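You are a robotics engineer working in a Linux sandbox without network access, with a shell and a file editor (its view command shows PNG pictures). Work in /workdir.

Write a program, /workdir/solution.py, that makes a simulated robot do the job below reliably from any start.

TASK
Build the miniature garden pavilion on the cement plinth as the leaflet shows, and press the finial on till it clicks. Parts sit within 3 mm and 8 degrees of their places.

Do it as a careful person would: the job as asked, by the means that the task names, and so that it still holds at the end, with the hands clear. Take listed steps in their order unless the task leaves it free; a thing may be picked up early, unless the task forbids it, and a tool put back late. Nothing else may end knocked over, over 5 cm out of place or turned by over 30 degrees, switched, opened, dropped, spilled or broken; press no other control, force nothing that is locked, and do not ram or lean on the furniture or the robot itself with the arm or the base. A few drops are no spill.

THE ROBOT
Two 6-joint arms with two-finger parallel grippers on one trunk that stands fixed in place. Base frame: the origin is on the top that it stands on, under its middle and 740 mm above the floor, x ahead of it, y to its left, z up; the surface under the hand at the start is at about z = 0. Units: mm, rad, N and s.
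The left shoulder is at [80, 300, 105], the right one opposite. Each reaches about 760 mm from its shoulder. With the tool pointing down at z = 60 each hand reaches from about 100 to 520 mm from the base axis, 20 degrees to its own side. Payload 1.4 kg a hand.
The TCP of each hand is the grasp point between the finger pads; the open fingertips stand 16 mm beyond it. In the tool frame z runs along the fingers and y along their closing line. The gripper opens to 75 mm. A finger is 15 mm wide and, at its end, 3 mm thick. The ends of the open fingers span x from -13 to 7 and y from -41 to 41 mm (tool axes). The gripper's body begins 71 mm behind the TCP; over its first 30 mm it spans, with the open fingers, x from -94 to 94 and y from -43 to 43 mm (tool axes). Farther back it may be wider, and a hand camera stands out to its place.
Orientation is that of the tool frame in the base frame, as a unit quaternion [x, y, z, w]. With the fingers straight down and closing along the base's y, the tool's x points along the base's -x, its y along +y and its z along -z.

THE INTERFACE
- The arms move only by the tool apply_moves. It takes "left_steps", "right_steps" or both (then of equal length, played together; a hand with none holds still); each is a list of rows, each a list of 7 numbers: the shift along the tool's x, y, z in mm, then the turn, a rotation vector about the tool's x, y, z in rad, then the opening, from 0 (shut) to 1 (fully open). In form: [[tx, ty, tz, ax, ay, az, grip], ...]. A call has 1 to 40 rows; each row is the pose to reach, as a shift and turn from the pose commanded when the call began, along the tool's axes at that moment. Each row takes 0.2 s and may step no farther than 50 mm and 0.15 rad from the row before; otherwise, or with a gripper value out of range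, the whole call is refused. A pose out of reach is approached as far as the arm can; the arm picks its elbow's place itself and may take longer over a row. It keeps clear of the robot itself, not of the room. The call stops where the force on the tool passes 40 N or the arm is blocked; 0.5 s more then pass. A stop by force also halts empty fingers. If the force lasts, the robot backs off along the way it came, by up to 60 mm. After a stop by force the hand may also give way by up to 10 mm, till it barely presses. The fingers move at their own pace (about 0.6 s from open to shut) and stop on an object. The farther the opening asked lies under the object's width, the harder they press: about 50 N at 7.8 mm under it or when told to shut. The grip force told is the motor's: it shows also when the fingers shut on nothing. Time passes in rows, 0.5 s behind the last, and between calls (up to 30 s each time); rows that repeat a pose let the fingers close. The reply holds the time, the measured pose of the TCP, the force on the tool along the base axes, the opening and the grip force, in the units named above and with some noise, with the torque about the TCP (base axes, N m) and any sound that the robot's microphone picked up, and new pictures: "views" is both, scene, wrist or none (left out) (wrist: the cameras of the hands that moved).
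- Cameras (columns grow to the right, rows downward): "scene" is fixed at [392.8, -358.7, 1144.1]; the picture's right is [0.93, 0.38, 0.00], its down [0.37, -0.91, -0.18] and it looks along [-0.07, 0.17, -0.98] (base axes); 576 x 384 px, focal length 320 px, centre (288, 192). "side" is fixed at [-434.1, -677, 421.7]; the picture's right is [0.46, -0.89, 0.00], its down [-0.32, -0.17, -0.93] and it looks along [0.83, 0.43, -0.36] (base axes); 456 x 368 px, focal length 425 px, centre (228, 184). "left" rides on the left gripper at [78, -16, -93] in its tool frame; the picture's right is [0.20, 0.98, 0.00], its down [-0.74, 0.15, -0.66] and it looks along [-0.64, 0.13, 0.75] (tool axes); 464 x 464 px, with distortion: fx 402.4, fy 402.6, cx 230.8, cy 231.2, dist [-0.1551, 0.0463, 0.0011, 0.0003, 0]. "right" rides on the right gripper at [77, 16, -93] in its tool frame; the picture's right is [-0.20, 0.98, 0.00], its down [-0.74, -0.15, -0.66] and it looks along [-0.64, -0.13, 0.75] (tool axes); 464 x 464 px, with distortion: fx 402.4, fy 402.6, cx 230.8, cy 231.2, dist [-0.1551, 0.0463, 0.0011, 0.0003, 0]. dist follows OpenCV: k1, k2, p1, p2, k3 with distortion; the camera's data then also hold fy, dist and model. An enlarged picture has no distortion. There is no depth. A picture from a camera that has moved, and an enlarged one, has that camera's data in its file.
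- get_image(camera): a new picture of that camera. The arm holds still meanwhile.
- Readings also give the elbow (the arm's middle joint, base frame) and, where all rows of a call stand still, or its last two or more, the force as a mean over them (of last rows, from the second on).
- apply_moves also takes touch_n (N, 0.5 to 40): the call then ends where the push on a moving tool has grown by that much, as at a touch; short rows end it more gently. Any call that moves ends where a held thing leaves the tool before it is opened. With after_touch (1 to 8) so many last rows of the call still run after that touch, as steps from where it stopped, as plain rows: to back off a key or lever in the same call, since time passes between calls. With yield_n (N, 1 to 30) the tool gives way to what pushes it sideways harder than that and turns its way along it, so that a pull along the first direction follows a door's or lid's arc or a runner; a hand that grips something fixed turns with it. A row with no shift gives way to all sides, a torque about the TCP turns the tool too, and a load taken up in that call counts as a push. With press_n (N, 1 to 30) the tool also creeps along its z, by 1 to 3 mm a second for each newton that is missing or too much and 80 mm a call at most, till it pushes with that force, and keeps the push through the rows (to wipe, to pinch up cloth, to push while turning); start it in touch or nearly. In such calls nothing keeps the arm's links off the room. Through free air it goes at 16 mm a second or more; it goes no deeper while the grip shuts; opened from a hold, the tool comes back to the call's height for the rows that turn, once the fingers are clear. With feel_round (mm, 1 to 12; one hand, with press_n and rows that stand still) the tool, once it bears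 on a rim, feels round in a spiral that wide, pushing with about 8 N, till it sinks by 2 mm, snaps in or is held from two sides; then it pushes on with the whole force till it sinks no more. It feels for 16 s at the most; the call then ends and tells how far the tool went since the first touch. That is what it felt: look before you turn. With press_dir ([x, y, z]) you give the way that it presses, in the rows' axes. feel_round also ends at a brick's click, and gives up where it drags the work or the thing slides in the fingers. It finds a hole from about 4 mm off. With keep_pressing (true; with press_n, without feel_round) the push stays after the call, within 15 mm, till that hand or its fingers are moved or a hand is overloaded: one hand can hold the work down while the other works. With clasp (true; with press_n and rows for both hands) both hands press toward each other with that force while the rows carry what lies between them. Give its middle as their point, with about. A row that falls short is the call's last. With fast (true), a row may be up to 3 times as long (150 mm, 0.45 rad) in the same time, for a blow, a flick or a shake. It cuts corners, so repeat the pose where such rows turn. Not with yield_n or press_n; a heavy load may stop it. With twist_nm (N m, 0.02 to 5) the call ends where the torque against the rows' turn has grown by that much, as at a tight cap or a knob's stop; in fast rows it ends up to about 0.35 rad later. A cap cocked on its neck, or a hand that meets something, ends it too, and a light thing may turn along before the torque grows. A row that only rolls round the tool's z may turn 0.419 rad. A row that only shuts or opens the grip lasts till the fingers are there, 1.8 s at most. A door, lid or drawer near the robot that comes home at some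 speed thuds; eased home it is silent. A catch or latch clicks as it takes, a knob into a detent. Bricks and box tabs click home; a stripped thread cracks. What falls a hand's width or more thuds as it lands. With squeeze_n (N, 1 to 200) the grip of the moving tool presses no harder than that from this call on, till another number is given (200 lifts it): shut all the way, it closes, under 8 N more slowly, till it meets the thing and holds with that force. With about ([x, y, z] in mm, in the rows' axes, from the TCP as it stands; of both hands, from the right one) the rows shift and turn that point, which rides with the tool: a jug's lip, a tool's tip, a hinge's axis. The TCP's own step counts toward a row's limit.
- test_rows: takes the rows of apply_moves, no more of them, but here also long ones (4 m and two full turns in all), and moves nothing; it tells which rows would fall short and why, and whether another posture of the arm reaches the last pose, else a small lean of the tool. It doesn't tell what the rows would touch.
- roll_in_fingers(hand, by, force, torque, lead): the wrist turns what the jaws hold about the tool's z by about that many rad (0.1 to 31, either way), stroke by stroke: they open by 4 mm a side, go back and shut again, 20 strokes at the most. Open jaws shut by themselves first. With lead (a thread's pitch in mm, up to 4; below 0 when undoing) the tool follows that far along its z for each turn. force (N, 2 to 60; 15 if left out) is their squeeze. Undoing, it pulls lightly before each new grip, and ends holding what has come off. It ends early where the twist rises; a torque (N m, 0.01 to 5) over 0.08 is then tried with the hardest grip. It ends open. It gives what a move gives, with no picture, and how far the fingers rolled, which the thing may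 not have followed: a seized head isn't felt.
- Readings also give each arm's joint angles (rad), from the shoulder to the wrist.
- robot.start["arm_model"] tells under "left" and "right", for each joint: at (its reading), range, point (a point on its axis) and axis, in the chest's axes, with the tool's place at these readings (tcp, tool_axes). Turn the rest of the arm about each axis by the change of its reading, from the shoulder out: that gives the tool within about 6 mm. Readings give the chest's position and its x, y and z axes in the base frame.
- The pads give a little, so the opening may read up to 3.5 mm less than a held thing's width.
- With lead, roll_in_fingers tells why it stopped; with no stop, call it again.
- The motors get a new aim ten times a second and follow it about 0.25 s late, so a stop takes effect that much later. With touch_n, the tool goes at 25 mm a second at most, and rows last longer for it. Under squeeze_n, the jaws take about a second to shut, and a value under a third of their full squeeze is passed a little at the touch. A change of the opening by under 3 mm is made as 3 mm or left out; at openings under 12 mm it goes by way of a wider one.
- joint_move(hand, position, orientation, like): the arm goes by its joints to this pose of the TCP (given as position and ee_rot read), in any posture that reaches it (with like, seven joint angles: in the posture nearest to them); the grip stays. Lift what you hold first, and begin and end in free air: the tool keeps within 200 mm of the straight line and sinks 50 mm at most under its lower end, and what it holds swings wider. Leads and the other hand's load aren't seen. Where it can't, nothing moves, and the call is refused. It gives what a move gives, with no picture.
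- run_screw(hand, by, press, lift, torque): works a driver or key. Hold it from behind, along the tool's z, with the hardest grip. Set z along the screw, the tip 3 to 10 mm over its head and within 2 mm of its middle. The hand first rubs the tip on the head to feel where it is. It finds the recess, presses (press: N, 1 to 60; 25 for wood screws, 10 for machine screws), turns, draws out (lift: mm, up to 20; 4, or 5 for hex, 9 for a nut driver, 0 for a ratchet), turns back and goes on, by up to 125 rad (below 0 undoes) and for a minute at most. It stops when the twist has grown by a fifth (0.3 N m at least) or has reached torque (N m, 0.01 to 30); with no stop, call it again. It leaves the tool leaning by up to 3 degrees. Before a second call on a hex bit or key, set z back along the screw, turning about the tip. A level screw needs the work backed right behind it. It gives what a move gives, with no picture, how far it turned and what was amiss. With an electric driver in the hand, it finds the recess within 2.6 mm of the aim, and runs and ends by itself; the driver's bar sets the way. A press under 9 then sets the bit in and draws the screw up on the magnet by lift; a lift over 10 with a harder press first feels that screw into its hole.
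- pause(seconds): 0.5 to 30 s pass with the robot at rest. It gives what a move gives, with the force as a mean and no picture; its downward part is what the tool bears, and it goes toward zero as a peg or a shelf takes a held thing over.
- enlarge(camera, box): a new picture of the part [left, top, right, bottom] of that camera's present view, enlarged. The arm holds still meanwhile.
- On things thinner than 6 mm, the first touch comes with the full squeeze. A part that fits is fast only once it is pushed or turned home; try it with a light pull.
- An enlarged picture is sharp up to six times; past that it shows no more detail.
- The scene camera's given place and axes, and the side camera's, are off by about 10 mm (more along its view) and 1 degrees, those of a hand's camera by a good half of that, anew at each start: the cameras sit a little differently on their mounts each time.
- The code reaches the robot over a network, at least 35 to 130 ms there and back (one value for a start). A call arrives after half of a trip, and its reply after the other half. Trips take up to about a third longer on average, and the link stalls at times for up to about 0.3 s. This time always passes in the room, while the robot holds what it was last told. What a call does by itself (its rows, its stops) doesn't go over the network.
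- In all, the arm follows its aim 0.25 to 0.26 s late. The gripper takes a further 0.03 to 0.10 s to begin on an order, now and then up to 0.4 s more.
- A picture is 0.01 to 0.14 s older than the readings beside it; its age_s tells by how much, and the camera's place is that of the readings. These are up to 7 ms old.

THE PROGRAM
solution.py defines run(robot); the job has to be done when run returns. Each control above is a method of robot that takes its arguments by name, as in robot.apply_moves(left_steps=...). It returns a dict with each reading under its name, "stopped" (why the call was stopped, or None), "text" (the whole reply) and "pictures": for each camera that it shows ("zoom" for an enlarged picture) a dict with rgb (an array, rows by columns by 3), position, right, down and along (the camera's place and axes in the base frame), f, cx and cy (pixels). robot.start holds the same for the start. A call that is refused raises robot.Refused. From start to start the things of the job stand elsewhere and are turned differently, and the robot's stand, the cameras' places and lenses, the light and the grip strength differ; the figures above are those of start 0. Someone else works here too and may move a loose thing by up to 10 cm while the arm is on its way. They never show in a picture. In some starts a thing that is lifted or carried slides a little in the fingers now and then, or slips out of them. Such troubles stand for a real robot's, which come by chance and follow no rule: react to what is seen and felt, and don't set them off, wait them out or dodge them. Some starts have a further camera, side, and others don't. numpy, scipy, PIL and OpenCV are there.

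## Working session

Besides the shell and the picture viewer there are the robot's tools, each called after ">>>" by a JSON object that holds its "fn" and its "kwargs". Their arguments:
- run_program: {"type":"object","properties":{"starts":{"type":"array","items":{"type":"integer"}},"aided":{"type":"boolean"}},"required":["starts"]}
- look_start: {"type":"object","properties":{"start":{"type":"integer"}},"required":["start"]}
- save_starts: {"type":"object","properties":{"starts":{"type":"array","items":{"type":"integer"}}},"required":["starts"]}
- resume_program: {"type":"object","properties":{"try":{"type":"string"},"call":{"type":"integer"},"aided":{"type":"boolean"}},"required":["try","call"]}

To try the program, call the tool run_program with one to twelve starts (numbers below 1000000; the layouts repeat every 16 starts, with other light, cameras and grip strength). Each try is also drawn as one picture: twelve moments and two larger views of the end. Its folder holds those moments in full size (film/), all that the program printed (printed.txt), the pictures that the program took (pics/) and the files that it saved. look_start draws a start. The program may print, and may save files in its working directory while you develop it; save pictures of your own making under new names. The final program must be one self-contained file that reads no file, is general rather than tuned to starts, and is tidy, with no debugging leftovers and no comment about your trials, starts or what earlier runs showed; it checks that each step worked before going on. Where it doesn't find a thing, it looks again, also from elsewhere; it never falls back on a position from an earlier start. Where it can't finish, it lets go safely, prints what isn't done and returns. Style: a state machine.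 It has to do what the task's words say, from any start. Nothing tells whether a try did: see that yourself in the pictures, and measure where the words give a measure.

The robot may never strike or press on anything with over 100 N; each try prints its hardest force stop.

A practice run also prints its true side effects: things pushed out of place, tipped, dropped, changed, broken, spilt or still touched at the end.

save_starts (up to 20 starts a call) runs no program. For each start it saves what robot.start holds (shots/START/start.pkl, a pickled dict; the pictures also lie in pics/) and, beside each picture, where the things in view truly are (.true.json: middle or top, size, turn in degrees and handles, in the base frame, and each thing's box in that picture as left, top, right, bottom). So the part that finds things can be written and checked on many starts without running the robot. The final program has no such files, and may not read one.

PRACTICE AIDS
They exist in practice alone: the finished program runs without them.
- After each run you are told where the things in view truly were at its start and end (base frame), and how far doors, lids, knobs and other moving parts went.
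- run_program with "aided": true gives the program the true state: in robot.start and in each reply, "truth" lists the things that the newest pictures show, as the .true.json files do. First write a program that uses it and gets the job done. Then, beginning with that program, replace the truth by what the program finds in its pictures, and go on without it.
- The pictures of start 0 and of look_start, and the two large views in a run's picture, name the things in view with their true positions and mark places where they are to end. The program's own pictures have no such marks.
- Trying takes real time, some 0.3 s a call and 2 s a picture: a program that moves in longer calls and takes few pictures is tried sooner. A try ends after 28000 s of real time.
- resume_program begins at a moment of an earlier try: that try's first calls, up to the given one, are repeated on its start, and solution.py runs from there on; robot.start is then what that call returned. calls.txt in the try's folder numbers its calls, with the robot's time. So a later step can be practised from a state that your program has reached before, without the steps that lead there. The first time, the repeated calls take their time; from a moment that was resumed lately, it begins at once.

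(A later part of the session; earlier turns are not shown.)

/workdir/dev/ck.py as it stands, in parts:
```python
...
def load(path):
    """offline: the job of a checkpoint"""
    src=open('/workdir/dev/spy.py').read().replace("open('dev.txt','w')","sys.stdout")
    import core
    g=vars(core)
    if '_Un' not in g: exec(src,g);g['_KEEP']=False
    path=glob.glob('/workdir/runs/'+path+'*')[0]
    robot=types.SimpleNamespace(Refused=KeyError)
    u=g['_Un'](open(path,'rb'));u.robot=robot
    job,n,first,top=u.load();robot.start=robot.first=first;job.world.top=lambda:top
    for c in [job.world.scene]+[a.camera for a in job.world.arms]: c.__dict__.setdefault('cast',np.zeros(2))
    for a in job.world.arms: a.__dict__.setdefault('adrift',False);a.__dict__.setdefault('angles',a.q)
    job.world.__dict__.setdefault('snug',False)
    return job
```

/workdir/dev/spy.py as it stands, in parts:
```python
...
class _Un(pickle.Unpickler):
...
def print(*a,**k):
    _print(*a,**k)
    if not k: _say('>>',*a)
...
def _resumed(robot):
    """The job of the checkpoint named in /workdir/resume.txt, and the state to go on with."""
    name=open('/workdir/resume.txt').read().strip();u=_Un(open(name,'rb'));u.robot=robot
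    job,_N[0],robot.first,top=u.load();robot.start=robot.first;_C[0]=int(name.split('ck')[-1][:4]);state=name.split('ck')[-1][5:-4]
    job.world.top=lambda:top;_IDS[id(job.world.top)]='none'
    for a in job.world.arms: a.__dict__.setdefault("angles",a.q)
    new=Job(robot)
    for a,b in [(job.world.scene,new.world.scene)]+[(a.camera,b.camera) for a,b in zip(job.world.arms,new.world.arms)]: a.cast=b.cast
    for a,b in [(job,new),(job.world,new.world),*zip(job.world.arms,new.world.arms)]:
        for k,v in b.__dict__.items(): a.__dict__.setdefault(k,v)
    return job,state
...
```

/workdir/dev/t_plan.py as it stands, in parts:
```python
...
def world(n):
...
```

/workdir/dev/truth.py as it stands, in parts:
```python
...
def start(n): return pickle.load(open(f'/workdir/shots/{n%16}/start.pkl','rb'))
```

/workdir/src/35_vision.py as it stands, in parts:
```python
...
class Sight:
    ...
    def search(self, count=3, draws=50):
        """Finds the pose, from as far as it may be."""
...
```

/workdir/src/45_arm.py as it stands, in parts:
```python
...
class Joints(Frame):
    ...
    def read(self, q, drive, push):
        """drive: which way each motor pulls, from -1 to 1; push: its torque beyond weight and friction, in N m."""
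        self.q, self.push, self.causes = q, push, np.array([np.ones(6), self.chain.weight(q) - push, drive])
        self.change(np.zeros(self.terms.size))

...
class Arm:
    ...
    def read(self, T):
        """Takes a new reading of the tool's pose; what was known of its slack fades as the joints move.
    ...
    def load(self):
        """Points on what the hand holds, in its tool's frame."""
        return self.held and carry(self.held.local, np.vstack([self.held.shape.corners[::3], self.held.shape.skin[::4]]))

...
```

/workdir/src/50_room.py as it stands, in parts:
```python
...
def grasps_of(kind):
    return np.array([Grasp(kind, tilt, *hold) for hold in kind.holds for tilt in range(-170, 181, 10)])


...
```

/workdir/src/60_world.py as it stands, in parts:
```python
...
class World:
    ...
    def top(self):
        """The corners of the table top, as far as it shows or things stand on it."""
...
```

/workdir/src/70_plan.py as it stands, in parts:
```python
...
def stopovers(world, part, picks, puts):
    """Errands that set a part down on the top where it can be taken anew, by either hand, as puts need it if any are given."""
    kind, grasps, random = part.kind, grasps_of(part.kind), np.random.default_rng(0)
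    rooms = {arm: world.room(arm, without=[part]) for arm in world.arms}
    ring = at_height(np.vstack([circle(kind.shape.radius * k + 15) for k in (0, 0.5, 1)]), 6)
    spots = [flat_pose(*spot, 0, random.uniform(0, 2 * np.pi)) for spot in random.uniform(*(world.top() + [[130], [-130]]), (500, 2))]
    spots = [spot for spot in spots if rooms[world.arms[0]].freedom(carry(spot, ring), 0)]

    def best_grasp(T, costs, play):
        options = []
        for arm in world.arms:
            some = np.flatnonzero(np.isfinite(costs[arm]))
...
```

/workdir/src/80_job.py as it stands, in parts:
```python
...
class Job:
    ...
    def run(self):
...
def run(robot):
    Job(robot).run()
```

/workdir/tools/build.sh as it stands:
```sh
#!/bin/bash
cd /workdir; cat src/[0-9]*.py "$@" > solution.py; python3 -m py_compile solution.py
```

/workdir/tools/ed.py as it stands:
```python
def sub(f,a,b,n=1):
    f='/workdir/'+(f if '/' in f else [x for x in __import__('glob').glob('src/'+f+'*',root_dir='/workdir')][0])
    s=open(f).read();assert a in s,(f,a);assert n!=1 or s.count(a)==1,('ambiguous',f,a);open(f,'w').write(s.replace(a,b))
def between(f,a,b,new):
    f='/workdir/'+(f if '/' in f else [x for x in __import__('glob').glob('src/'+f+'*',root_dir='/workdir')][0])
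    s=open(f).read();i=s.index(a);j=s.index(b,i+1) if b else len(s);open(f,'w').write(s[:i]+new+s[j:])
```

```bash
cd /workdir && PYTHONPATH=tools python3 - <<'EOF'
from ed import *
sub('70',"""    kind, grasps, random = part.kind, grasps_of(part.kind), np.random.default_rng(0)
    rooms""","""    kind, grasps, random = part.kind, grasps_of(part.kind), np.random.default_rng(int(max(arm.reply["t"] for arm in world.arms)))
    rooms""")
s=open('dev/spy.py').read()
s=s.replace("""    name=open('/workdir/resume.txt').read().strip();u=_Un(open(name,'rb'));u.robot=robot
""","""    def when(name):
        u=_Un(open(name,'rb'));u.robot=robot;return abs(max(a.reply['t'] for a in u.load()[0].world.arms)-robot.start['t'])
    name=min(open('/workdir/resume.txt').read().split(),key=when);u=_Un(open(name,'rb'));u.robot=robot
""")
open('dev/spy.py','w').write(s)
EOF
ls runs/043_start123/ck05* runs/043_start120/ck02* runs/043_start117/ck1[01]*; grep -n -E "^ *[0-9]+ (\[|>>|  errand|  INJECT)" runs/043_start117/dev.txt | sed -n '/finial/,$p' | head -30 | cut -c1-160
cat > dev/p44.py <<'EOF'
def _probe(job):
    for p in job.world.parts:
        if p.fallen: p.vague=True
    job.tries=0
    return job.choose
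_check=Job.check
def _c2(s):
    r=_check(s)
    return s.put_away if s.errand.part.place else r
_c2.__name__='check';Job.check=_c2
EOF
```

```text
runs/043_start117/ck1005_choose.pkl
runs/043_start117/ck1005_pick.pkl
runs/043_start117/ck1022_bring.pkl
runs/043_start117/ck1038_check.pkl
runs/043_start117/ck1039_choose.pkl
runs/043_start117/ck1039_pick.pkl
runs/043_start117/ck1051_bring.pkl
runs/043_start117/ck1081_check.pkl
runs/043_start117/ck1083_choose.pkl
runs/043_start117/ck1083_pick.pkl
runs/043_start117/ck1101_bring.pkl
runs/043_start117/ck1130_check.pkl
runs/043_start117/ck1132_choose.pkl
runs/043_start117/ck1132_pick.pkl
runs/043_start117/ck1154_bring.pkl
runs/043_start120/ck0209_check.pkl
runs/043_start120/ck0211_choose.pkl
runs/043_start120/ck0226_pick.pkl
runs/043_start120/ck0238_bring.pkl
runs/043_start120/ck0249_recover.pkl
runs/043_start120/ck0252_trace.pkl
runs/043_start120/ck0262_choose.pkl
runs/043_start120/ck0262_recover.pkl
runs/043_start120/ck0262_survey.pkl
runs/043_start120/ck0275_choose.pkl
runs/043_start120/ck0275_recover.pkl
runs/043_start120/ck0275_survey.pkl
runs/043_start120/ck0289_choose.pkl
runs/043_start120/ck0289_recover.pkl
runs/043_start120/ck0289_survey.pkl
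runs/043_start123/ck0506_check.pkl
runs/043_start123/ck0508_choose.pkl
runs/043_start123/ck0508_pick.pkl
runs/043_start123/ck0512_recover.pkl
runs/043_start123/ck0514_survey.pkl
runs/043_start123/ck0540_choose.pkl
runs/043_start123/ck0540_pick.pkl
runs/043_start123/ck0554_bring.pkl
runs/043_start123/ck0587_check.pkl
runs/043_start123/ck0589_choose.pkl
runs/043_start123/ck0589_pick.pkl
1659:1079   errand finial right tilt 60 hold (0.0 0.0 10.0) cost 10.2 drop 0 place (0.0 0.0 211.5)
1660:1079 [pick] t=1380 call=1132 rss 442
1680:1098 [bring] t=1422 call=1154 rss 442
1885:1295 >> withdraw: the finial does not go into its place
1886:1295 [recover] t=1621 call=1307 rss 442
1888:1297 [survey] t=1626 call=1310 rss 442
1892:1312 [choose] t=1643 call=1324 rss 442
1893:1312   errand finial right tilt 50 hold (0.0 0.0 10.0) cost 11.4 drop 0 place (0.0 0.0 211.5)
1894:1312 [bring] t=1643 call=1324 rss 442
2110:1474 >> withdraw: the finial does not go into its place
2111:1474 [recover] t=1859 call=1486 rss 442
2113:1476 [survey] t=1864 call=1489 rss 442
2117:1489 [choose] t=1882 call=1503 rss 442
2118:1494   errand finial right tilt 50 hold (0.0 0.0 10.0) cost 17.4 drop 0 place (0.0 0.0 211.5)
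2119:1494 [bring] t=1882 call=1503 rss 442
2408:1744 >> withdraw: the finial does not go into its place
2409:1744 [recover] t=2155 call=1706 rss 442
2411:1746 [survey] t=2160 call=1709 rss 442
2415:1761 [choose] t=2177 call=1723 rss 442
2416:1766   errand finial right tilt 50 hold (0.0 0.0 10.0) cost 23.4 drop 0 place (0.0 0.0 211.5)
2417:1766 [bring] t=2177 call=1723 rss 442
2648:1988 >> withdraw: the finial does not go into its place
2649:1988 [recover] t=2406 call=1894 rss 442
2651:1991 [survey] t=2411 call=1897 rss 442
2655:2005 [choose] t=2428 call=1911 rss 442
2656:2010   errand finial right tilt 50 hold (0.0 0.0 10.0) cost 29.4 drop 0 place (0.0 0.0 211.5)
2657:2010 [bring] t=2428 call=1911 rss 442
2885:2228 >> withdraw: the finial does not go into its place
2886:2228 [recover] t=2660 call=2083 rss 442
2888:2231 [survey] t=2665 call=2086 rss 442
```

```bash
cd /workdir && printf '%s\n' /workdir/runs/043_start117/ck1132_choose.pkl /workdir/runs/043_start120/ck0262_choose.pkl /workdir/runs/043_start123/ck0540_choose.pkl > resume.txt && tools/build.sh dev/spy.py dev/p44.py
```

```text
(no output)
```

>>> {"fn": "resume_program", "kwargs": {"try": "043_start120", "call": 262}}

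```text
start 120: the program ran to its end; ended at 489 s after 64 calls; force stops 0; side effects: none; picture: runs/044_start120/film.png
truly, at the start (base frame, mm): cement plinth middle [402.0, -193.0, 15.0], turned -175.0 degrees; step block middle [222.0, -165.0, 10.0], turned 115.0 degrees; miniature table middle [194.0, -375.0, 19.0], turned 17.0 degrees; drum stool middle [105.0, -503.0, 13.0], turned -144.0 degrees; drum stool middle [218.0, -551.0, 13.0], turned 16.0 degrees; grooved post middle [230.0, 162.0, 56.0], turned -95.0 degrees; grooved post middle [225.0, 102.0, 56.0], turned -95.0 degrees; grooved post middle [220.0, 43.0, 56.0], turned -95.0 degrees; grooved post middle [216.0, -17.0, 56.0], turned -95.0 degrees; low railing middle [277.0, 123.0, 22.0], turned -95.0 degrees; low railing middle [268.0, 14.0, 22.0], turned -95.0 degrees; lattice screen middle [314.0, 65.0, 41.0], turned -95.0 degrees; beam frame middle [450.0, 113.0, 6.0], turned 153.0 degrees; large roof middle [604.0, -370.0, 32.0], turned 73.0 degrees; small roof middle [342.0, -549.0, 25.0], turned -36.0 degrees; finial middle [449.0, -332.0, 7.0], turned 75.0 degrees
truly, at the end (base frame, mm): cement plinth middle [402.0, -193.0, 15.0], turned -175.0 degrees; step block middle [396.0, -122.0, 17.0], turned -176.0 degrees; miniature table middle [403.0, -212.0, 37.0], turned 23.0 degrees; drum stool middle [373.0, -196.0, 31.0], turned -36.0 degrees; drum stool middle [431.0, -192.0, 31.0], turned 71.0 degrees; grooved post middle [230.0, 162.0, 56.0], turned -95.0 degrees; grooved post middle [225.0, 102.0, 56.0], turned -95.0 degrees; grooved post middle [220.0, 43.0, 56.0], turned -95.0 degrees; grooved post middle [216.0, -17.0, 56.0], turned -95.0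 degrees; low railing middle [277.0, 123.0, 22.0], turned -95.0 degrees; low railing middle [268.0, 14.0, 22.0], turned -95.0 degrees; lattice screen middle [314.0, 65.0, 41.0], turned -95.0 degrees; beam frame middle [450.0, 113.0, 6.0], turned 153.0 degrees; large roof middle [604.0, -370.0, 32.0], turned 73.0 degrees; small roof middle [304.0, -494.0, 25.0], turned -37.0 degrees; finial middle [449.0, -332.0, 7.0], turned 75.0 degrees
The miniature table is in its place.
Not put in place: grooved post, grooved post, grooved post, grooved post, lattice screen, low railing, low railing, beam frame, large roof, small roof, finial
```

>>> {"fn": "resume_program", "kwargs": {"try": "043_start123", "call": 540}}

```text
start 123: the program ran to its end; ended at 1098 s after 172 calls; force stops 0; side effects: none; picture: runs/045_start123/film.png
truly, at the start (base frame, mm): cement plinth middle [488.0, -225.0, 15.0], turned -4.0 degrees; step block middle [328.0, -163.0, 10.0], turned 146.0 degrees; miniature table middle [193.0, -271.0, 19.0], turned 98.0 degrees; drum stool middle [399.0, -441.0, 13.0], turned 169.0 degrees; drum stool middle [334.0, -596.0, 13.0], turned -3.0 degrees; grooved post middle [165.0, 117.0, 56.0], turned -57.0 degrees; grooved post middle [197.0, 66.0, 56.0], turned -57.0 degrees; grooved post middle [230.0, 16.0, 56.0], turned -57.0 degrees; grooved post middle [262.0, -35.0, 56.0], turned -57.0 degrees; low railing middle [226.0, 114.0, 22.0], turned -57.0 degrees; low railing middle [285.0, 22.0, 22.0], turned -57.0 degrees; lattice screen middle [291.0, 91.0, 41.0], turned -57.0 degrees; beam frame middle [452.0, 60.0, 6.0], turned 84.0 degrees; large roof middle [535.0, -521.0, 32.0], turned 112.0 degrees; small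 roof middle [186.0, -424.0, 25.0], turned 74.0 degrees; finial middle [258.0, -627.0, 7.0], turned 56.0 degrees
truly, at the end (base frame, mm): cement plinth middle [495.0, -242.0, 15.0], turned -21.0 degrees; step block middle [469.0, -310.0, 17.0], turned -21.0 degrees; miniature table middle [501.0, -224.0, 37.0], turned 115.0 degrees; drum stool middle [522.0, -251.0, 31.0], turned -144.0 degrees; drum stool middle [468.0, -231.0, 31.0], turned 103.0 degrees; grooved post middle [529.0, -293.0, 68.0], turned 159.0 degrees; grooved post middle [471.0, -163.0, 68.0], turned 159.0 degrees; grooved post middle [436.0, -257.0, 68.0], turned 158.0 degrees; grooved post middle [565.0, -200.0, 68.0], turned -111.0 degrees; low railing middle [226.0, 114.0, 22.0], turned -57.0 degrees; low railing middle [286.0, 22.0, 22.0], turned -57.0 degrees; lattice screen middle [291.0, 91.0, 41.0], turned -57.0 degrees; beam frame middle [452.0, 60.0, 6.0], turned 84.0 degrees; large roof middle [535.0, -521.0, 32.0], turned 112.0 degrees; small roof middle [186.0, -424.0, 25.0], turned 74.0 degrees; finial middle [258.0, -627.0, 7.0], turned 56.0 degrees
withdraw: the grooved post does not go into its place
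The grooved post is in its place.
Not put in place: lattice screen, low railing, low railing, beam frame, large roof, small roof, finial
```

>>> {"fn": "resume_program", "kwargs": {"try": "043_start117", "call": 1132}}

```text
start 117: the program ran to its end; ended at 2119 s after 475 calls; force stops 0; side effects: none; picture: runs/046_start117/film.png
truly, at the start (base frame, mm): cement plinth middle [216.0, -103.0, 15.0], turned 172.0 degrees; step block middle [195.0, -351.0, 10.0], turned 146.0 degrees; miniature table middle [260.0, -264.0, 19.0], turned -37.0 degrees; drum stool middle [551.0, -329.0, 13.0], turned -70.0 degrees; drum stool middle [438.0, -425.0, 13.0], turned -128.0 degrees; grooved post middle [154.0, 224.0, 56.0], turned -64.0 degrees; grooved post middle [180.0, 170.0, 56.0], turned -64.0 degrees; grooved post middle [206.0, 116.0, 56.0], turned -64.0 degrees; grooved post middle [232.0, 62.0, 56.0], turned -64.0 degrees; low railing middle [214.0, 214.0, 22.0], turned -64.0 degrees; low railing middle [262.0, 115.0, 22.0], turned -64.0 degrees; lattice screen middle [276.0, 183.0, 41.0], turned -64.0 degrees; beam frame middle [435.0, 146.0, 6.0], turned -112.0 degrees; large roof middle [439.0, -175.0, 32.0], turned -69.0 degrees; small roof middle [269.0, -477.0, 25.0], turned -56.0 degrees; finial middle [302.0, -353.0, 7.0], turned 49.0 degrees
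truly, at the end (base frame, mm): cement plinth middle [216.0, -103.0, 15.0], turned 172.0 degrees; step block middle [226.0, -31.0, 17.0], turned 172.0 degrees; miniature table middle [213.0, -122.0, 37.0], turned -7.0 degrees; drum stool middle [244.0, -109.0, 31.0], turned -9.0 degrees; drum stool middle [187.0, -99.0, 31.0], turned -130.0 degrees; grooved post middle [271.0, -76.0, 68.0], turned -98.0 degrees; grooved post middle [257.0, -175.0, 68.0], turned 172.0 degrees; grooved post middle [157.0, -160.0, 68.0], turned -98.0 degrees; low railing middle [263.0, -125.0, 46.0], turned -98.0 degrees; beam frame middle [215.0, -118.0, 116.0], turned 172.0 degrees; large roof middle [215.0, -117.0, 146.0], turned -8.0 degrees; small roof middle [213.0, -407.0, 24.0], turned -104.0 degrees; finial middle [237.0, -412.0, 8.0], turned 91.0 degrees
check: the right arm was stopped: row 7 (row 7: joint 4 at its end (1 is at the shoulder); short by 16.0 mm and 0.052 rad)
recover: the right arm was stopped: row 1 (row 1: joint 4 at its end (1 is at the shoulder); short by 11.0 mm and 0.035 rad)
recover: the right arm was stopped: row 2 (row 2: joint 4 at its end (1 is at the shoulder); short by 6.0 mm and 0.017 rad)
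recover: the right arm was stopped: row 1 (row 1: joint 4 at its end (1 is at the shoulder); short by 9.0 mm and 0.035 rad)
pick: the finial is not where it was
Not found: finial
Not found: finial
Not found: finial
Not found: finial
Not put in place: finial
```

```bash
cd /workdir && grep -v -E "runup|picture moved|    v[0-9]+ (plinth|cement)" runs/046_start117/dev.txt | cut -c1-170 | head -230
```

```text
 525 [choose] t=1380 call=1132 rss 106
 526   errand finial right tilt 60 hold (0.0 0.0 10.0) cost 10.2 drop 0 place (0.0 0.0 211.5)
 526 [pick] t=1380 call=1132 rss 169
 528   grip 37 36.4
 530     v420 finial m0.54 n48 s4 (0.6 -0.4 -1.5 -0.5 0.1 -0.1)
 530     v420 finial m0.60 n48 s0 (0.4 -0.2 -0.2 -0.7 0.1 -0.1)
 530    find finial True (296.7 -357.3 7.0) yaw 48 lean 97
 532     v421 finial m0.54 n54 s3 (0.1 0.0 0.8 -0.7 0.1 -0.1)
 533     v422 finial m0.57 n61 s0 (0.2 0.0 0.3 0.2 -0.0 0.0)
 534     v423 finial m0.62 n60 s1 (0.2 -0.2 -0.1 0.1 -0.0 0.0)
 536     v424 finial m0.60 n59 s1 (0.2 -0.3 -0.3 0.1 -0.1 0.0)
 537     v425 finial m0.58 n59 s0 (0.2 0.2 -0.0 -0.1 -0.1 -0.0)
 538     v426 finial m0.62 n62 s2 (0.0 0.3 0.5 0.0 -0.0 0.0)
 540     v427 finial m0.59 n60 s0 (0.1 -0.2 0.1 0.0 -0.0 0.0)
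 540   grip 0 13.6
 542     v428 finial m0.60 n34 s1 (4.8 0.0 1.1 -0.1 -4.4 -0.0)
 542 [bring] t=1422 call=1154 rss 169
 545     v429 small roof None m0.45 n40 (0.09 0.00)
 545     v429 finial m0.65 n33 s2 (3.7 -0.2 0.6 0.2 -0.5 0.0)
 546     v430 small roof m0.65 n74 s1 (-0.4 0.0 -2.5 -1.0 0.2 -0.0)
 546     v430 finial m0.70 n35 s2 (3.6 -0.2 0.5 0.3 -0.4 0.0)
 552     v433 small roof m0.72 n234 s10 (0.0 0.0 2.1 0.8 -0.1 0.2)
 552     v433 finial m0.69 n36 s0 (-3.1 0.0 -0.6 1.4 5.1 -0.0)
 553     v434 small roof m0.62 n76 s1 (0.0 -0.2 -0.2 -0.1 0.0 0.0)
 553     v434 finial m0.64 n36 s0 (2.4 0.1 0.8 -0.3 -1.0 0.0)
 553   watcher (-129 279 17) own (-105 -96 -23)
 556     v435 small roof m0.75 n229 s1 (0.2 -0.2 0.2 0.1 0.0 -0.0)
 556     v435 finial m0.66 n32 s0 (-0.5 -0.2 1.7 -0.1 1.4 0.0)
 557     v436 small roof m0.67 n180 s3 (-0.3 -0.5 -0.6 0.0 -0.1 -0.1)
 557     v436 finial m0.67 n35 s2 (5.1 -0.1 0.0 0.5 -6.0 -0.0)
 559     v437 small roof m0.72 n220 s3 (-0.1 -0.1 0.1 0.0 -0.1 0.0)
 559     v437 finial m0.45 n32 s0 (-0.4 0.1 0.2 0.3 0.1 0.1)
 560     v438 small roof m0.66 n188 s4 (0.3 -0.6 0.1 0.1 -0.0 0.0)
 560     v438 finial m0.64 n34 s1 (3.1 -0.2 0.3 -0.0 -1.2 0.0)
 560   dip ->sink call=1170 (1.1 0.2 -5.4 -0.3 -3.6 0.5) F(0.8 -1.7 1.0) 
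 563     v439 small roof m0.70 n222 s4 (0.2 -0.3 -0.1 0.1 0.0 0.0)
 564     v439 finial m0.70 n33 s1 (0.5 -0.0 -1.7 0.5 6.5 0.1)
 565     v440 small roof m0.72 n183 s2 (-0.1 -1.3 0.8 0.6 0.6 -0.4)
 565     v440 finial m0.62 n34 s1 (1.3 -0.1 1.9 0.3 -5.4 -0.0)
 568     v441 small roof m0.73 n214 s5 (0.7 0.4 -0.1 -0.3 -0.4 0.2)
 568     v441 finial m0.71 n31 s1 (-1.5 -0.1 -1.8 -0.2 5.8 -0.1)
 569     v442 small roof m0.62 n182 s17 (-1.1 0.7 -0.1 -0.2 -0.2 -0.1)
 569     v442 finial m0.63 n38 s0 (-2.0 -0.1 0.7 0.3 1.4 -0.1)
 569   sink ->withdraw call=1176 (-1.8 -0.4 -7.3 0.1 5.0 -0.6) F(0.3 1.1 2.9) 
 573     v443 small roof m0.77 n235 s2 (0.1 0.2 -0.1 -0.1 -0.0 0.1)
 573     v443 finial m0.56 n36 s2 (0.3 0.1 0.7 0.0 -1.5 -0.0)
 573     v444 small roof m0.61 n103 s8 (0.3 1.0 -0.5 -0.0 -0.1 -0.0)
 574     v444 finial m0.62 n34 s1 (3.4 -0.0 1.3 0.1 -4.6 -0.0)
 577     v445 small roof m0.76 n229 s2 (0.2 0.3 0.1 -0.1 -0.0 0.0)
 577     v445 finial m0.57 n36 s2 (-0.4 0.1 0.2 0.7 2.3 0.0)
 578     v446 small roof m0.67 n183 s8 (0.4 0.3 -0.7 -0.1 0.0 -0.0)
 578     v446 finial m0.60 n34 s0 (0.0 0.0 0.0 -0.1 -0.0 -0.0)
 581     v447 small roof m0.76 n230 s1 (-0.0 -0.1 -0.2 -0.0 -0.0 0.0)
 581     v447 finial m0.58 n35 s1 (-0.3 0.1 0.3 0.2 0.5 0.1)
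 582     v448 small roof m0.64 n184 s2 (0.1 0.1 -0.5 -0.0 -0.0 -0.0)
 582     v448 finial m0.56 n35 s0 (0.0 0.0 0.0 -0.1 0.0 0.1)
 584     v449 small roof m0.76 n231 s0 (-0.0 0.0 0.0 -0.0 -0.0 0.0)
 584     v449 finial m0.57 n34 s1 (-0.6 0.1 -0.0 0.0 0.3 0.0)
 585     v450 small roof m0.68 n178 s4 (0.1 0.2 -0.6 -0.0 -0.0 -0.0)
 585     v450 finial m0.55 n38 s0 (0.0 0.0 0.1 0.0 -0.0 -0.1)
 587     v451 small roof m0.77 n233 s1 (-0.1 -0.1 0.1 -0.0 -0.0 0.0)
 587     v451 finial m0.63 n33 s3 (0.5 -0.2 0.6 0.1 0.1 -0.0)
 588     v452 small roof m0.66 n167 s5 (0.7 -0.5 -0.3 -0.0 -0.0 0.0)
 588     v452 finial m0.54 n38 s0 (0.0 0.0 0.0 -0.0 -0.0 -0.0)
 590     v453 small roof m0.75 n208 s1 (-0.8 -0.7 0.3 0.4 -0.6 0.2)
 590     v453 finial m0.69 n35 s1 (-0.5 0.1 -0.0 0.0 0.1 -0.0)
 591     v454 small roof m0.65 n183 s3 (-1.0 0.9 -0.4 0.0 -0.1 -0.1)
 591     v454 finial m0.69 n34 s1 (2.8 -0.0 0.6 0.0 -4.3 0.0)
 591   dip ->sink call=1195 (1.5 -0.1 -8.1 -0.2 -2.0 -0.1) F(-1.2 1.4 0.8) 
 595     v455 small roof m0.73 n219 s4 (1.6 0.9 0.4 -1.5 1.0 0.1)
 595     v455 finial m0.71 n37 s1 (-0.2 -0.1 -1.9 0.2 5.3 0.0)
 596     v456 small roof m0.68 n183 s4 (-0.5 -0.4 0.6 -0.0 -0.0 -0.2)
 596     v456 finial m0.70 n33 s1 (0.4 -0.1 1.6 -0.1 -4.5 -0.1)
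 600     v457 small roof m0.75 n215 s0 (0.0 -0.5 -0.5 1.2 -0.3 0.1)
 600     v457 finial m0.52 n39 s8 (-0.4 -0.1 -1.2 -0.3 3.4 -0.0)
 601     v458 small roof m0.68 n181 s1 (0.1 -0.5 -0.1 -0.1 0.0 -0.1)
 601     v458 finial m0.61 n32 s0 (-0.2 -0.2 0.0 -0.2 0.3 0.1)
 601   sink ->press call=1201 (-0.4 -0.1 -7.5 -0.7 1.5 0.1) F(1.4 -0.9 2.6) 
 601 [press] t=1488 call=1201 rss 257
 602      lean (-0.0 -0.0 -2.0) lag (-0.2 -0.5 -0.1 -0.2 -0.3 -0.1) tool (207.6 -128.0 226.5) F(0.2 0.3 -2.2)
 603      lean (-0.0 -0.0 -4.0) lag (-0.5 -0.1 0.3 1.3 -0.5 -0.3) tool (206.7 -127.7 226.7) F(0.8 -0.6 1.1)
 605      lean (-0.0 -0.0 -6.0) lag (-0.4 0.1 0.8 2.6 -0.4 -0.2) tool (207.6 -127.8 225.7) F(-0.1 0.8 2.4)
 606      lean (-0.0 -0.0 -8.0) lag (-0.6 0.5 1.3 3.7 -0.5 -0.4) tool (206.3 -127.7 225.4) F(0.3 0.2 4.6)
 607      lean (-0.0 -0.0 -10.0) lag (-0.6 0.7 2.0 4.8 -0.5 -0.5) tool (206.9 -128.1 224.9) F(-0.3 1.1 4.1)
 608      lean (-0.0 -0.0 -12.0) lag (-0.6 1.0 2.4 6.4 -0.4 -0.6) tool (207.6 -126.8 224.6) F(-1.2 -0.2 7.5)
 609      lean (-0.0 -0.0 -14.0) lag (-0.7 1.1 3.1 7.6 -0.4 -0.7) tool (207.9 -126.5 224.6) F(-0.5 0.1 8.7)
 611      lean (-0.0 -0.0 -16.0) lag (-0.7 1.3 3.5 9.2 -0.3 -0.8) tool (208.4 -125.8 224.6) F(-1.4 0.3 10.3)
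 612      lean (-0.0 -0.0 -18.0) lag (-0.7 1.6 4.0 10.6 -0.1 -0.7) tool (208.3 -125.9 224.1) F(-0.7 0.7 12.7)
 613      lean (-0.0 -0.0 -20.0) lag (-0.2 1.9 4.4 12.2 0.6 -0.4) tool (209.1 -125.8 223.8) F(-0.8 -0.9 12.7)
 615      lean (-0.0 -0.0 -22.0) lag (0.0 2.1 4.8 13.9 1.1 -0.3) tool (209.7 -125.6 223.8) F(-1.9 0.7 14.6)
 616      lean (-0.0 -0.0 -24.0) lag (-0.1 2.3 5.1 15.3 1.5 -0.3) tool (208.2 -124.8 221.6) F(0.6 -1.0 15.5)
 617      lean (-0.0 -0.0 -26.0) lag (-0.2 2.5 5.5 16.8 1.7 -0.1) tool (208.2 -124.1 221.4) F(0.2 -2.4 18.7)
 619   SOUND ['heard: snap']
 619   !! apply_moves None {'right hand out of reach, approached as far as the arm can': "row 2 (row 2: the arm would meet the robot's body; short by 5.0 mm and 0.017 rad
 621   grip 26 26.4
 624   SOUND ['heard: thud']
 624   !! apply_moves None {'heard': 'thud'}
 624 [check] t=1512 call=1218 rss 257
 625     v459 small roof False m0.14 n213 (0.97 0.14)
 625     v459 finial False m0.00 n70 (1.00 0.00)
 627     v460 small roof False m0.20 n69 (0.81 0.00)
 627     v460 finial False m0.14 n35 (0.86 0.00)
 628   !! apply_moves None {'right hand out of reach, approached as far as the arm can': 'row 7 (row 7: joint 4 at its end (1 is at the shoulder); short by 16.0 mm and 0.
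 628 >> check: the right arm was stopped: row 7 (row 7: joint 4 at its end (1 is at the shoulder); short by 16.0 mm and 0.052 rad)
 628 [recover] t=1516 call=1221 rss 257
 628   grip 26 25.6
 629   !! apply_moves None {'right hand out of reach, approached as far as the arm can': 'row 1 (row 1: joint 4 at its end (1 is at the shoulder); short by 11.0 mm and 0.
 629 >> recover: the right arm was stopped: row 1 (row 1: joint 4 at its end (1 is at the shoulder); short by 11.0 mm and 0.035 rad)
 629 [recover] t=1519 call=1224 rss 257
 629   grip 26 25.6
 630   !! apply_moves None {'right hand out of reach, approached as far as the arm can': 'row 2 (row 2: joint 4 at its end (1 is at the shoulder); short by 6.0 mm and 0.0
 630 >> recover: the right arm was stopped: row 2 (row 2: joint 4 at its end (1 is at the shoulder); short by 6.0 mm and 0.017 rad)
 630 [recover] t=1522 call=1227 rss 257
 630   grip 26 25.6
 631   !! apply_moves None {'right hand out of reach, approached as far as the arm can': 'row 1 (row 1: joint 4 at its end (1 is at the shoulder); short by 9.0 mm and 0.0
 631 >> recover: the right arm was stopped: row 1 (row 1: joint 4 at its end (1 is at the shoulder); short by 9.0 mm and 0.035 rad)
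 631 [recover] t=1526 call=1230 rss 257
 631   grip 26 25.6
 632 [survey] t=1532 call=1234 rss 257
 642     v462 leaflet m0.89 n314 s11 (-0.1 0.1 3.9 0.2 0.2 0.0)
 642     v462 parts holder m0.95 n282 s0 (-0.3 0.1 0.1 -0.0 -0.0 -0.1)
 642 [choose] t=1551 call=1248 rss 270
 642   errand finial left tilt 40 hold (0.0 0.0 18.5) cost 2.6 drop 0.0 place (0.0 0.0 211.5)
 642 [pick] t=1551 call=1248 rss 305
 643   grip 35 35.6
 645     v463 finial False m0.04 n50 (0.93 0.00)
 645 >> pick: the finial is not where it was
 645 [recover] t=1565 call=1252 rss 305
 646 [survey] t=1568 call=1254 rss 305
 653     v465 leaflet m0.89 n314 s10 (-0.1 0.1 3.4 0.2 0.2 0.0)
 653     v465 parts holder m0.96 n281 s0 (-0.1 0.0 0.1 -0.0 -0.0 -0.0)
 654     v465 finial False m0.10 n33 (1.00 0.00)
 656    find finial False  
 657    find finial False  
 663     v469 leaflet m0.90 n223 s9 (-0.2 0.2 3.0 0.2 0.2 0.0)
 663     v469 parts holder m0.98 n205 s0 (-0.1 -0.0 0.1 -0.0 0.0 -0.0)
 663     v469 finial False m0.08 n33 (1.00 0.00)
 664    find finial False  
 665    find finial False  
 671     v473 leaflet m0.88 n314 s10 (-0.1 0.1 2.9 0.2 0.2 0.0)
 671     v473 parts holder m0.76 n280 s0 (-0.0 0.0 0.0 -0.0 -0.0 -0.0)
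 671     v473 finial False m0.08 n33 (1.00 0.00)
 672    find finial False  
 673    find finial False  
 679     v477 leaflet m0.91 n279 s9 (0.0 0.2 2.6 0.1 0.1 0.0)
 679     v477 parts holder m0.96 n281 s0 (-0.0 0.0 0.0 -0.0 -0.0 -0.0)
 680     v477 finial False m0.07 n33 (1.00 0.00)
 681    find finial False  
 682    find finial False  
 682 [sweep] t=1615 call=1311 rss 427
 685    find finial False  
 685    find finial False  
 689    find finial False  
 689    find finial False  
 691    find finial False  
 691    find finial False  
 692    find finial False  
 692    find finial False  
 696    find finial False  
 696    find finial False  
 698    find finial False  
 698    find finial False  
 700    find finial False  
 700    find finial False  
 703    find finial False  
 703    find finial False  
 705    find finial False  
 705    find finial False  
 706    find finial False  
 706    find finial False  
 710    find finial False  
 710    find finial False  
 711    find finial False  
 711    find finial False  
 713    find finial False  
 713    find finial False  
 713 >> Not found: finial
 713 [choose] t=1703 call=1342 rss 428
 713 [survey] t=1703 call=1342 rss 428
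 720     v494 leaflet m0.89 n314 s10 (-0.1 0.2 2.6 0.1 0.1 0.0)
 721     v494 parts holder m0.96 n281 s0 (0.0 0.0 -0.0 -0.0 -0.0 -0.0)
 721     v494 finial False m0.09 n33 (1.00 0.00)
 722    find finial False  
 723    find finial False  
 729     v498 leaflet m0.89 n267 s10 (-0.1 0.2 2.4 0.1 0.1 0.0)
 729     v498 parts holder m0.98 n217 s0 (-0.0 0.0 0.0 -0.0 -0.0 -0.0)
 730     v498 finial False m0.09 n33 (1.00 0.00)
 731    find finial False  
 731    find finial False  
 739     v502 leaflet m0.88 n314 s10 (-0.1 0.2 2.3 0.1 0.1 0.0)
 739     v502 parts holder m0.70 n281 s0 (-0.0 0.0 -0.0 -0.0 -0.0 -0.0)
 739     v502 finial False m0.07 n33 (1.00 0.00)
 740    find finial False  
 741    find finial False  
 748     v506 leaflet m0.89 n229 s9 (-0.2 0.3 2.1 0.1 0.1 0.0)
 748     v506 parts holder m0.98 n205 s0 (-0.0 -0.0 0.0 -0.0 -0.0 -0.0)
 749     v506 finial False m0.07 n33 (1.00 0.00)
 750    find finial False  
 751    find finial False  
 751 [sweep] t=1751 call=1399 rss 436
 754    find finial False  
 754    find finial False  
 758    find finial False  
 758    find finial False  
 761    find finial False  
 761    find finial False  
 763    find finial False  
 763    find finial False  
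 767    find finial False  
 767    find finial False  
 768    find finial False  
 768    find finial False  
 770    find finial False  
 770    find finial False  
 773    find finial False  
 774    find finial False  
 775    find finial False  
 775    find finial False  
 776    find finial False  
 776    find finial False  
 780    find finial False  
 780    find finial False  
 781    find finial False  
 781    find finial False  
 783    find finial False  
 783    find finial False  
 783 >> Not found: finial
 783 [choose] t=1835 call=1430 rss 436
 783 [survey] t=1835 call=1430 rss 436
 791     v523 leaflet m0.88 n314 s9 (-0.1 0.3 2.1 0.1 0.1 0.0)
```

View /workdir/runs/046_start117/film.png

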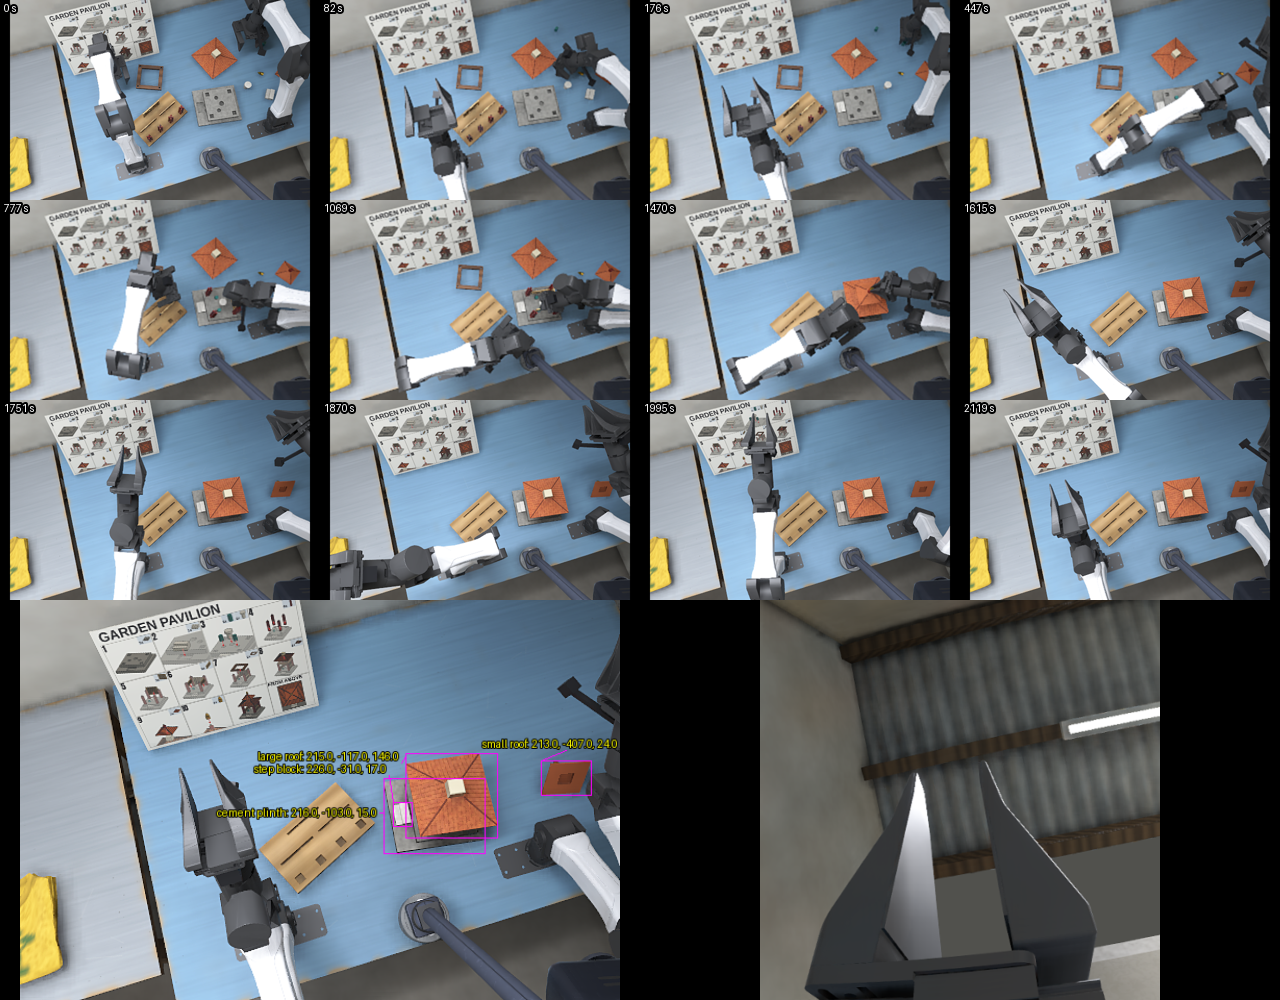

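```bash
cd /workdir && grep -E "!!" runs/046_start117/dev.txt | cut -c1-420 | head; sed -n '1210,1224p' runs/046_start117/calls.txt | cut -c1-260; grep -h "out of reach" runs/0[34]*/dev.txt | cut -c1-330 | sort | uniq | head -20
```

```text
 619   !! apply_moves None {'right hand out of reach, approached as far as the arm can': "row 2 (row 2: the arm would meet the robot's body; short by 5.0 mm and 0.017 rad)", 'heard': 'snap'}
 624   !! apply_moves None {'heard': 'thud'}
 628   !! apply_moves None {'right hand out of reach, approached as far as the arm can': 'row 7 (row 7: joint 4 at its end (1 is at the shoulder); short by 16.0 mm and 0.052 rad)'}
 629   !! apply_moves None {'right hand out of reach, approached as far as the arm can': 'row 1 (row 1: joint 4 at its end (1 is at the shoulder); short by 11.0 mm and 0.035 rad)'}
 630   !! apply_moves None {'right hand out of reach, approached as far as the arm can': 'row 2 (row 2: joint 4 at its end (1 is at the shoulder); short by 6.0 mm and 0.017 rad)'}
 631   !! apply_moves None {'right hand out of reach, approached as far as the arm can': 'row 1 (row 1: joint 4 at its end (1 is at the shoulder); short by 9.0 mm and 0.035 rad)'}
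1210 1500.2 s apply_moves
1211 1501.4 s apply_moves
1212 1502.7 s apply_moves
1213 1503.9 s apply_moves
1214 1505.2 s apply_moves
1215 1506.2 s apply_moves
1216 1507.5 s apply_moves
1217 1508.7 s apply_moves
1218 1512.0 s apply_moves
1219 1512.1 s enlarge
1220 1512.9 s enlarge
1221 1515.9 s apply_moves
1222 1516.9 s apply_moves
1223 1518.2 s apply_moves
1224 1519.1 s apply_moves
 269   !! apply_moves None {'left hand out of reach, approached as far as the arm can': "row 28 (row 28: the arm would meet the robot's body; short by 13.0 mm and 0.087 rad)"}
 269   !! apply_moves None {'right hand out of reach, approached as far as the arm can': "row 14 (row 14: the arm would meet the robot's body; short by 5.0 mm and 0.0 rad)"}
 272   !! apply_moves None {'right hand out of reach, approached as far as the arm can': "row 1 (row 1: the arm would meet the robot's body; short by 10.0 mm and 0.07 rad)"}
 284   !! apply_moves None {'right hand out of reach, approached as far as the arm can': "row 2 (row 2: the arm would meet the robot's body; short by 4.0 mm and 0.017 rad)"}
 285   !! apply_moves None {'right hand out of reach, approached as far as the arm can': "row 1 (row 1: the arm would meet the robot's body; short by 9.0 mm and 0.087 rad)"}
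 592   !! apply_moves None {'left hand out of reach, approached as far as the arm can': "row 13 (row 13: the arm would meet the robot's body; short by 6.0 mm and 0.035 rad)"}
 594   !! apply_moves None {'left hand out of reach, approached as far as the arm can': "row 1 (row 1: the arm would meet the robot's body; short by 6.0 mm and 0.035 rad)"}
 596   !! apply_moves None {'left hand out of reach, approached as far as the arm can': "row 15 (row 15: the arm would meet the robot's body; short by 4.0 mm and 0.052 rad)"}
 598   !! apply_moves None {'left hand out of reach, approached as far as the arm can': "row 4 (row 4: the arm would meet the robot's body; short by 3.0 mm and 0.017 rad)"}
 619   !! apply_moves None {'left hand out of reach, approached as far as the arm can': 'row 12 (row 12: joint 4 at its end (1 is at the shoulder); short by 3.0 mm and 0.017 rad)'}
 619   !! apply_moves None {'right hand out of reach, approached as far as the arm can': "row 2 (row 2: the arm would meet the robot's body; short by 5.0 mm and 0.017 rad)", 'heard': 'snap'}
 620   !! apply_moves None {'left hand out of reach, approached as far as the arm can': 'row 5 (row 5: joint 4 at its end (1 is at the shoulder); short by 3.0 mm and 0.017 rad)'}
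 621   !! apply_moves None {'left hand out of reach, approached as far as the arm can': 'row 8 (row 8: joint 4 at its end (1 is at the shoulder); short by 3.0 mm and 0.017 rad)'}
 628   !! apply_moves None {'right hand out of reach, approached as far as the arm can': 'row 7 (row 7: joint 4 at its end (1 is at the shoulder); short by 16.0 mm and 0.052 rad)'}
 629   !! apply_moves None {'right hand out of reach, approached as far as the arm can': 'row 1 (row 1: joint 4 at its end (1 is at the shoulder); short by 11.0 mm and 0.035 rad)'}
 630   !! apply_moves None {'left hand out of reach, approached as far as the arm can': 'row 2 (row 2: joint 4 at its end (1 is at the shoulder); short by 3.0 mm and 0.017 rad)'}
 630   !! apply_moves None {'right hand out of reach, approached as far as the arm can': 'row 2 (row 2: joint 4 at its end (1 is at the shoulder); short by 6.0 mm and 0.017 rad)'}
 631   !! apply_moves None {'right hand out of reach, approached as far as the arm can': 'row 1 (row 1: joint 4 at its end (1 is at the shoulder); short by 9.0 mm and 0.035 rad)'}
 633   !! apply_moves None {'left hand out of reach, approached as far as the arm can': "row 37 (row 37: the arm would meet the robot's body; short by 3.0 mm and 0.035 rad)"}
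 634   !! apply_moves None {'left hand out of reach, approached as far as the arm can': "row 5 (row 5: the arm would meet the robot's body; short by 2.0 mm and 0.052 rad)"}
```

```bash
cd /workdir && cat > dev/t_miss.py <<'EOF'
import re,glob,sys,collections
for d in sorted(glob.glob('runs/04[1-3]*')):
    try: L=open(d+'/dev.txt').read().split('\n')
    except: continue
    placed=set();run=collections.Counter();top=collections.Counter()
    for l in L:
        m=re.search(r'>> The (.*) is in its place',l)
        if m: placed.add(m[1])
        m=re.search(r' v\d+ ([a-z ]+?) (False |None )?m[-\d]',l)
        if m and m[1] in placed and m[1] in('beam frame','large roof','small roof'):
            if m[2]=='False ': run[m[1]]+=1;top[m[1]]=max(top[m[1]],run[m[1]])
            elif not m[2]: run[m[1]]=0
    print(d[5:],dict(top),end='; ')
EOF
python3 dev/t_miss.py; sed -n 18,58p src/40_chain.py | grep -n limits; grep -v -E "runup|picture moved|    v[0-9]+ (plinth|cement)" runs/045_start123/dev.txt | cut -c1-150 | grep -E "\[|>>|errand|revers|->" | head -50
```

```text
041_start101 {}; 041_start102 {}; 041_start103 {}; 041_start104 {}; 041_start105 {}; 041_start106 {}; 041_start96 {}; 041_start98 {}; 042_start112 {}; 042_start113 {}; 042_start115 {}; 042_start116 {}; 042_start118 {}; 042_start119 {}; 042_start120 {}; 042_start123 {}; 042_start124 {}; 042_start125 {}; 042_start126 {}; 042_start127 {}; 043_start114 {}; 043_start115 {}; 043_start117 {}; 043_start119 {}; 043_start120 {}; 043_start123 {}; 043_start124 {}; 043_start125 {}; 6:        self.limits = np.array(model["range"])[JOINTS]
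7:        self.limits[0] = np.clip(self.limits[0], -115 * DEG, 115 * DEG)
 245 [choose] t=803 call=540 rss 105
 246 [examine] t=803 call=540 rss 196
 251     v208 reversals ['95/0.72', '112/0.81', '109/0.79', '96/0.72']
 254     v209 reversals ['137/0.87', '121/0.84', '123/0.84', '135/0.87']
 256     v210 reversals ['84/0.81', '76/0.80', '75/0.80', '85/0.83']
 256 [choose] t=829 call=549 rss 196
 258 [calibrate] t=829 call=549 rss 222
 274 [choose] t=876 call=567 rss 222
 276   errand grooved post left tilt 80 hold (0.0 0.0 76.0) cost 13.2 drop 0 place (-50.0 -50.0 18.0)
 276 [pick] t=876 call=567 rss 238
 284 [bring] t=896 call=580 rss 238
 303   dip ->withdraw call=599 (-6.6 -2.7 -8.1 0.9 0.5 -0.1) F(1.3 -1.8 2.8) 
 325   dip ->sink call=624 (-0.5 0.1 -11.9 1.1 0.4 0.2) F(-0.8 2.4 4.5) 
 327   sink ->withdraw call=627 (4.0 2.7 -11.8 0.2 -2.5 1.4) F(0.7 -3.8 2.0) 
 353 >> withdraw: the grooved post does not go into its place
 353 [recover] t=1006 call=661 rss 241
 355 [survey] t=1010 call=664 rss 241
 368 [choose] t=1030 call=679 rss 385
 368   errand grooved post left tilt 80 hold (0.0 0.0 76.0) cost 18.2 drop 0 place (-50.0 -50.0 18.0)
 368 [bring] t=1030 call=679 rss 385
 392   dip ->sink call=702 (-0.9 -0.9 -11.3 0.7 0.4 0.3) F(-1.3 3.0 3.9) 
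 394   sink ->release call=705 (0.8 1.7 -11.7 0.4 -0.2 0.6) F(-1.1 0.0 4.1) 
 396 [check] t=1083 call=708 rss 407
 397 >> The grooved post is in its place.
 397 [put_away] t=1083 call=710 rss 407
 400 [report] t=1098 call=712 rss 407
 400 >> Not put in place: lattice screen, low railing, low railing, beam frame, large roof, small roof, finial
```

```bash
cd /workdir && grep -v -E "runup|picture moved" runs/045_start123/dev.txt | cut -c1-110 | sed -n '/ 276 \[pick/,/ 327   sink/p' | grep -v -E "m0\.[0-9]+ n[0-9]+ s[0-9] \((-?0\.[0-4] ){3}" | head -70
```

```text
 276 [pick] t=876 call=567 rss 238
 277   grip 38 37.0
 278     v218 grooved post m0.86 n248 s5 (-0.1 -0.1 -1.6 -0.2 0.2 1.3)
 279     v219 grooved post m0.84 n306 s11 (-0.5 1.0 -0.7 -0.2 0.0 0.8)
 280     v220 grooved post m0.82 n370 s12 (-0.5 -1.1 -0.3 0.1 -0.1 0.8)
 283   grip 0 15.1
 284     v222 grooved post m0.78 n292 s21 (3.8 0.0 -0.4 -0.2 -1.3 1.6)
 284 [bring] t=896 call=580 rss 238
 287     v223 grooved post m0.85 n293 s5 (1.8 0.0 -0.1 0.0 -0.4 0.3)
 288     v224 grooved post m0.83 n293 s3 (1.4 0.0 -0.0 0.0 -0.4 0.1)
 293     v225 plinth m0.72 n239 s2 (-1.0 0.4 -1.0 -0.1 0.0 0.1)
 294     v226 grooved post m0.77 n198 s21 (5.8 -0.7 -1.2 0.1 -2.1 -0.2)
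 294   watcher (-261 -269 11) own (-113 31 -28)
 296     v228 grooved post m0.80 n221 s2 (0.8 -0.1 -0.1 -0.0 -0.3 -0.1)
 299     v230 grooved post m0.84 n227 s3 (0.6 0.1 0.6 -0.0 -0.1 -0.1)
 300      lean (-0.0 -0.0 -2.5) lag (0.3 1.6 -1.2 0.9 0.6 -0.2) tool (422.6 -249.8 109.0) F(-1.9 6.0 -0.5)
 301      lean (-0.0 -0.0 -2.5) lag (0.3 2.4 -0.1 2.4 0.0 -0.2) tool (422.7 -249.6 108.0) F(-2.5 5.5 2.3)
 303     v233 plinth m0.74 n33 s2 (6.5 3.6 0.4 0.1 -0.1 0.1)
 303   dip ->withdraw call=599 (-6.6 -2.7 -8.1 0.9 0.5 -0.1) F(1.3 -1.8 2.8) 
 306     v234 plinth m0.66 n372 s6 (-5.7 -2.9 -0.1 0.1 -0.0 -0.1)
 306     v234 grooved post m0.83 n231 s1 (0.5 -0.2 1.0 -0.1 -0.2 -0.1)
 310     v236 grooved post m0.84 n224 s1 (0.5 -0.2 0.1 -0.0 -0.0 -0.1)
 310     v237 grooved post m0.84 n294 s1 (4.8 0.8 -0.1 0.5 -3.7 1.0)
 313     v238 grooved post m0.83 n225 s6 (-4.1 -0.2 0.9 -0.1 3.5 -0.4)
 313     v239 grooved post m0.79 n292 s6 (-0.7 -0.4 -0.1 -0.2 0.1 -0.3)
 317     v241 grooved post m0.75 n291 s3 (0.8 0.2 0.0 0.0 -0.1 0.2)
 319     v243 grooved post m0.69 n293 s5 (-0.7 -0.2 -0.1 -0.0 0.0 -0.2)
 322     v245 grooved post m0.76 n290 s3 (0.6 0.1 0.0 0.0 -0.0 0.1)
 322      lean (-0.0 -0.0 -2.5) lag (0.3 1.4 -0.3 0.2 0.3 -0.3) tool (422.7 -248.6 108.9) F(-1.9 5.5 0.4)
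 323      lean (-0.0 -0.0 -2.5) lag (0.3 2.5 0.2 2.3 0.1 -0.2) tool (422.3 -248.9 109.0) F(-2.7 3.7 2.5)
 324     v246 grooved post m0.82 n210 s2 (0.7 0.1 -0.3 -0.0 -0.2 -0.1)
 325     v247 plinth m0.70 n56 s1 (-0.1 -0.6 -0.0 -0.1 -0.1 -0.0)
 325     v247 grooved post m0.70 n291 s2 (0.6 0.1 0.0 0.0 -0.0 0.1)
 325   dip ->sink call=624 (-0.5 0.1 -11.9 1.1 0.4 0.2) F(-0.8 2.4 4.5) 
 327     v248 grooved post m0.86 n199 s3 (-0.6 0.2 0.4 -0.0 -0.1 -0.1)
 327     v249 grooved post m0.90 n289 s1 (3.6 0.3 0.1 0.0 -2.1 0.9)
 327   sink ->withdraw call=627 (4.0 2.7 -11.8 0.2 -2.5 1.4) F(0.7 -3.8 2.0) 
```

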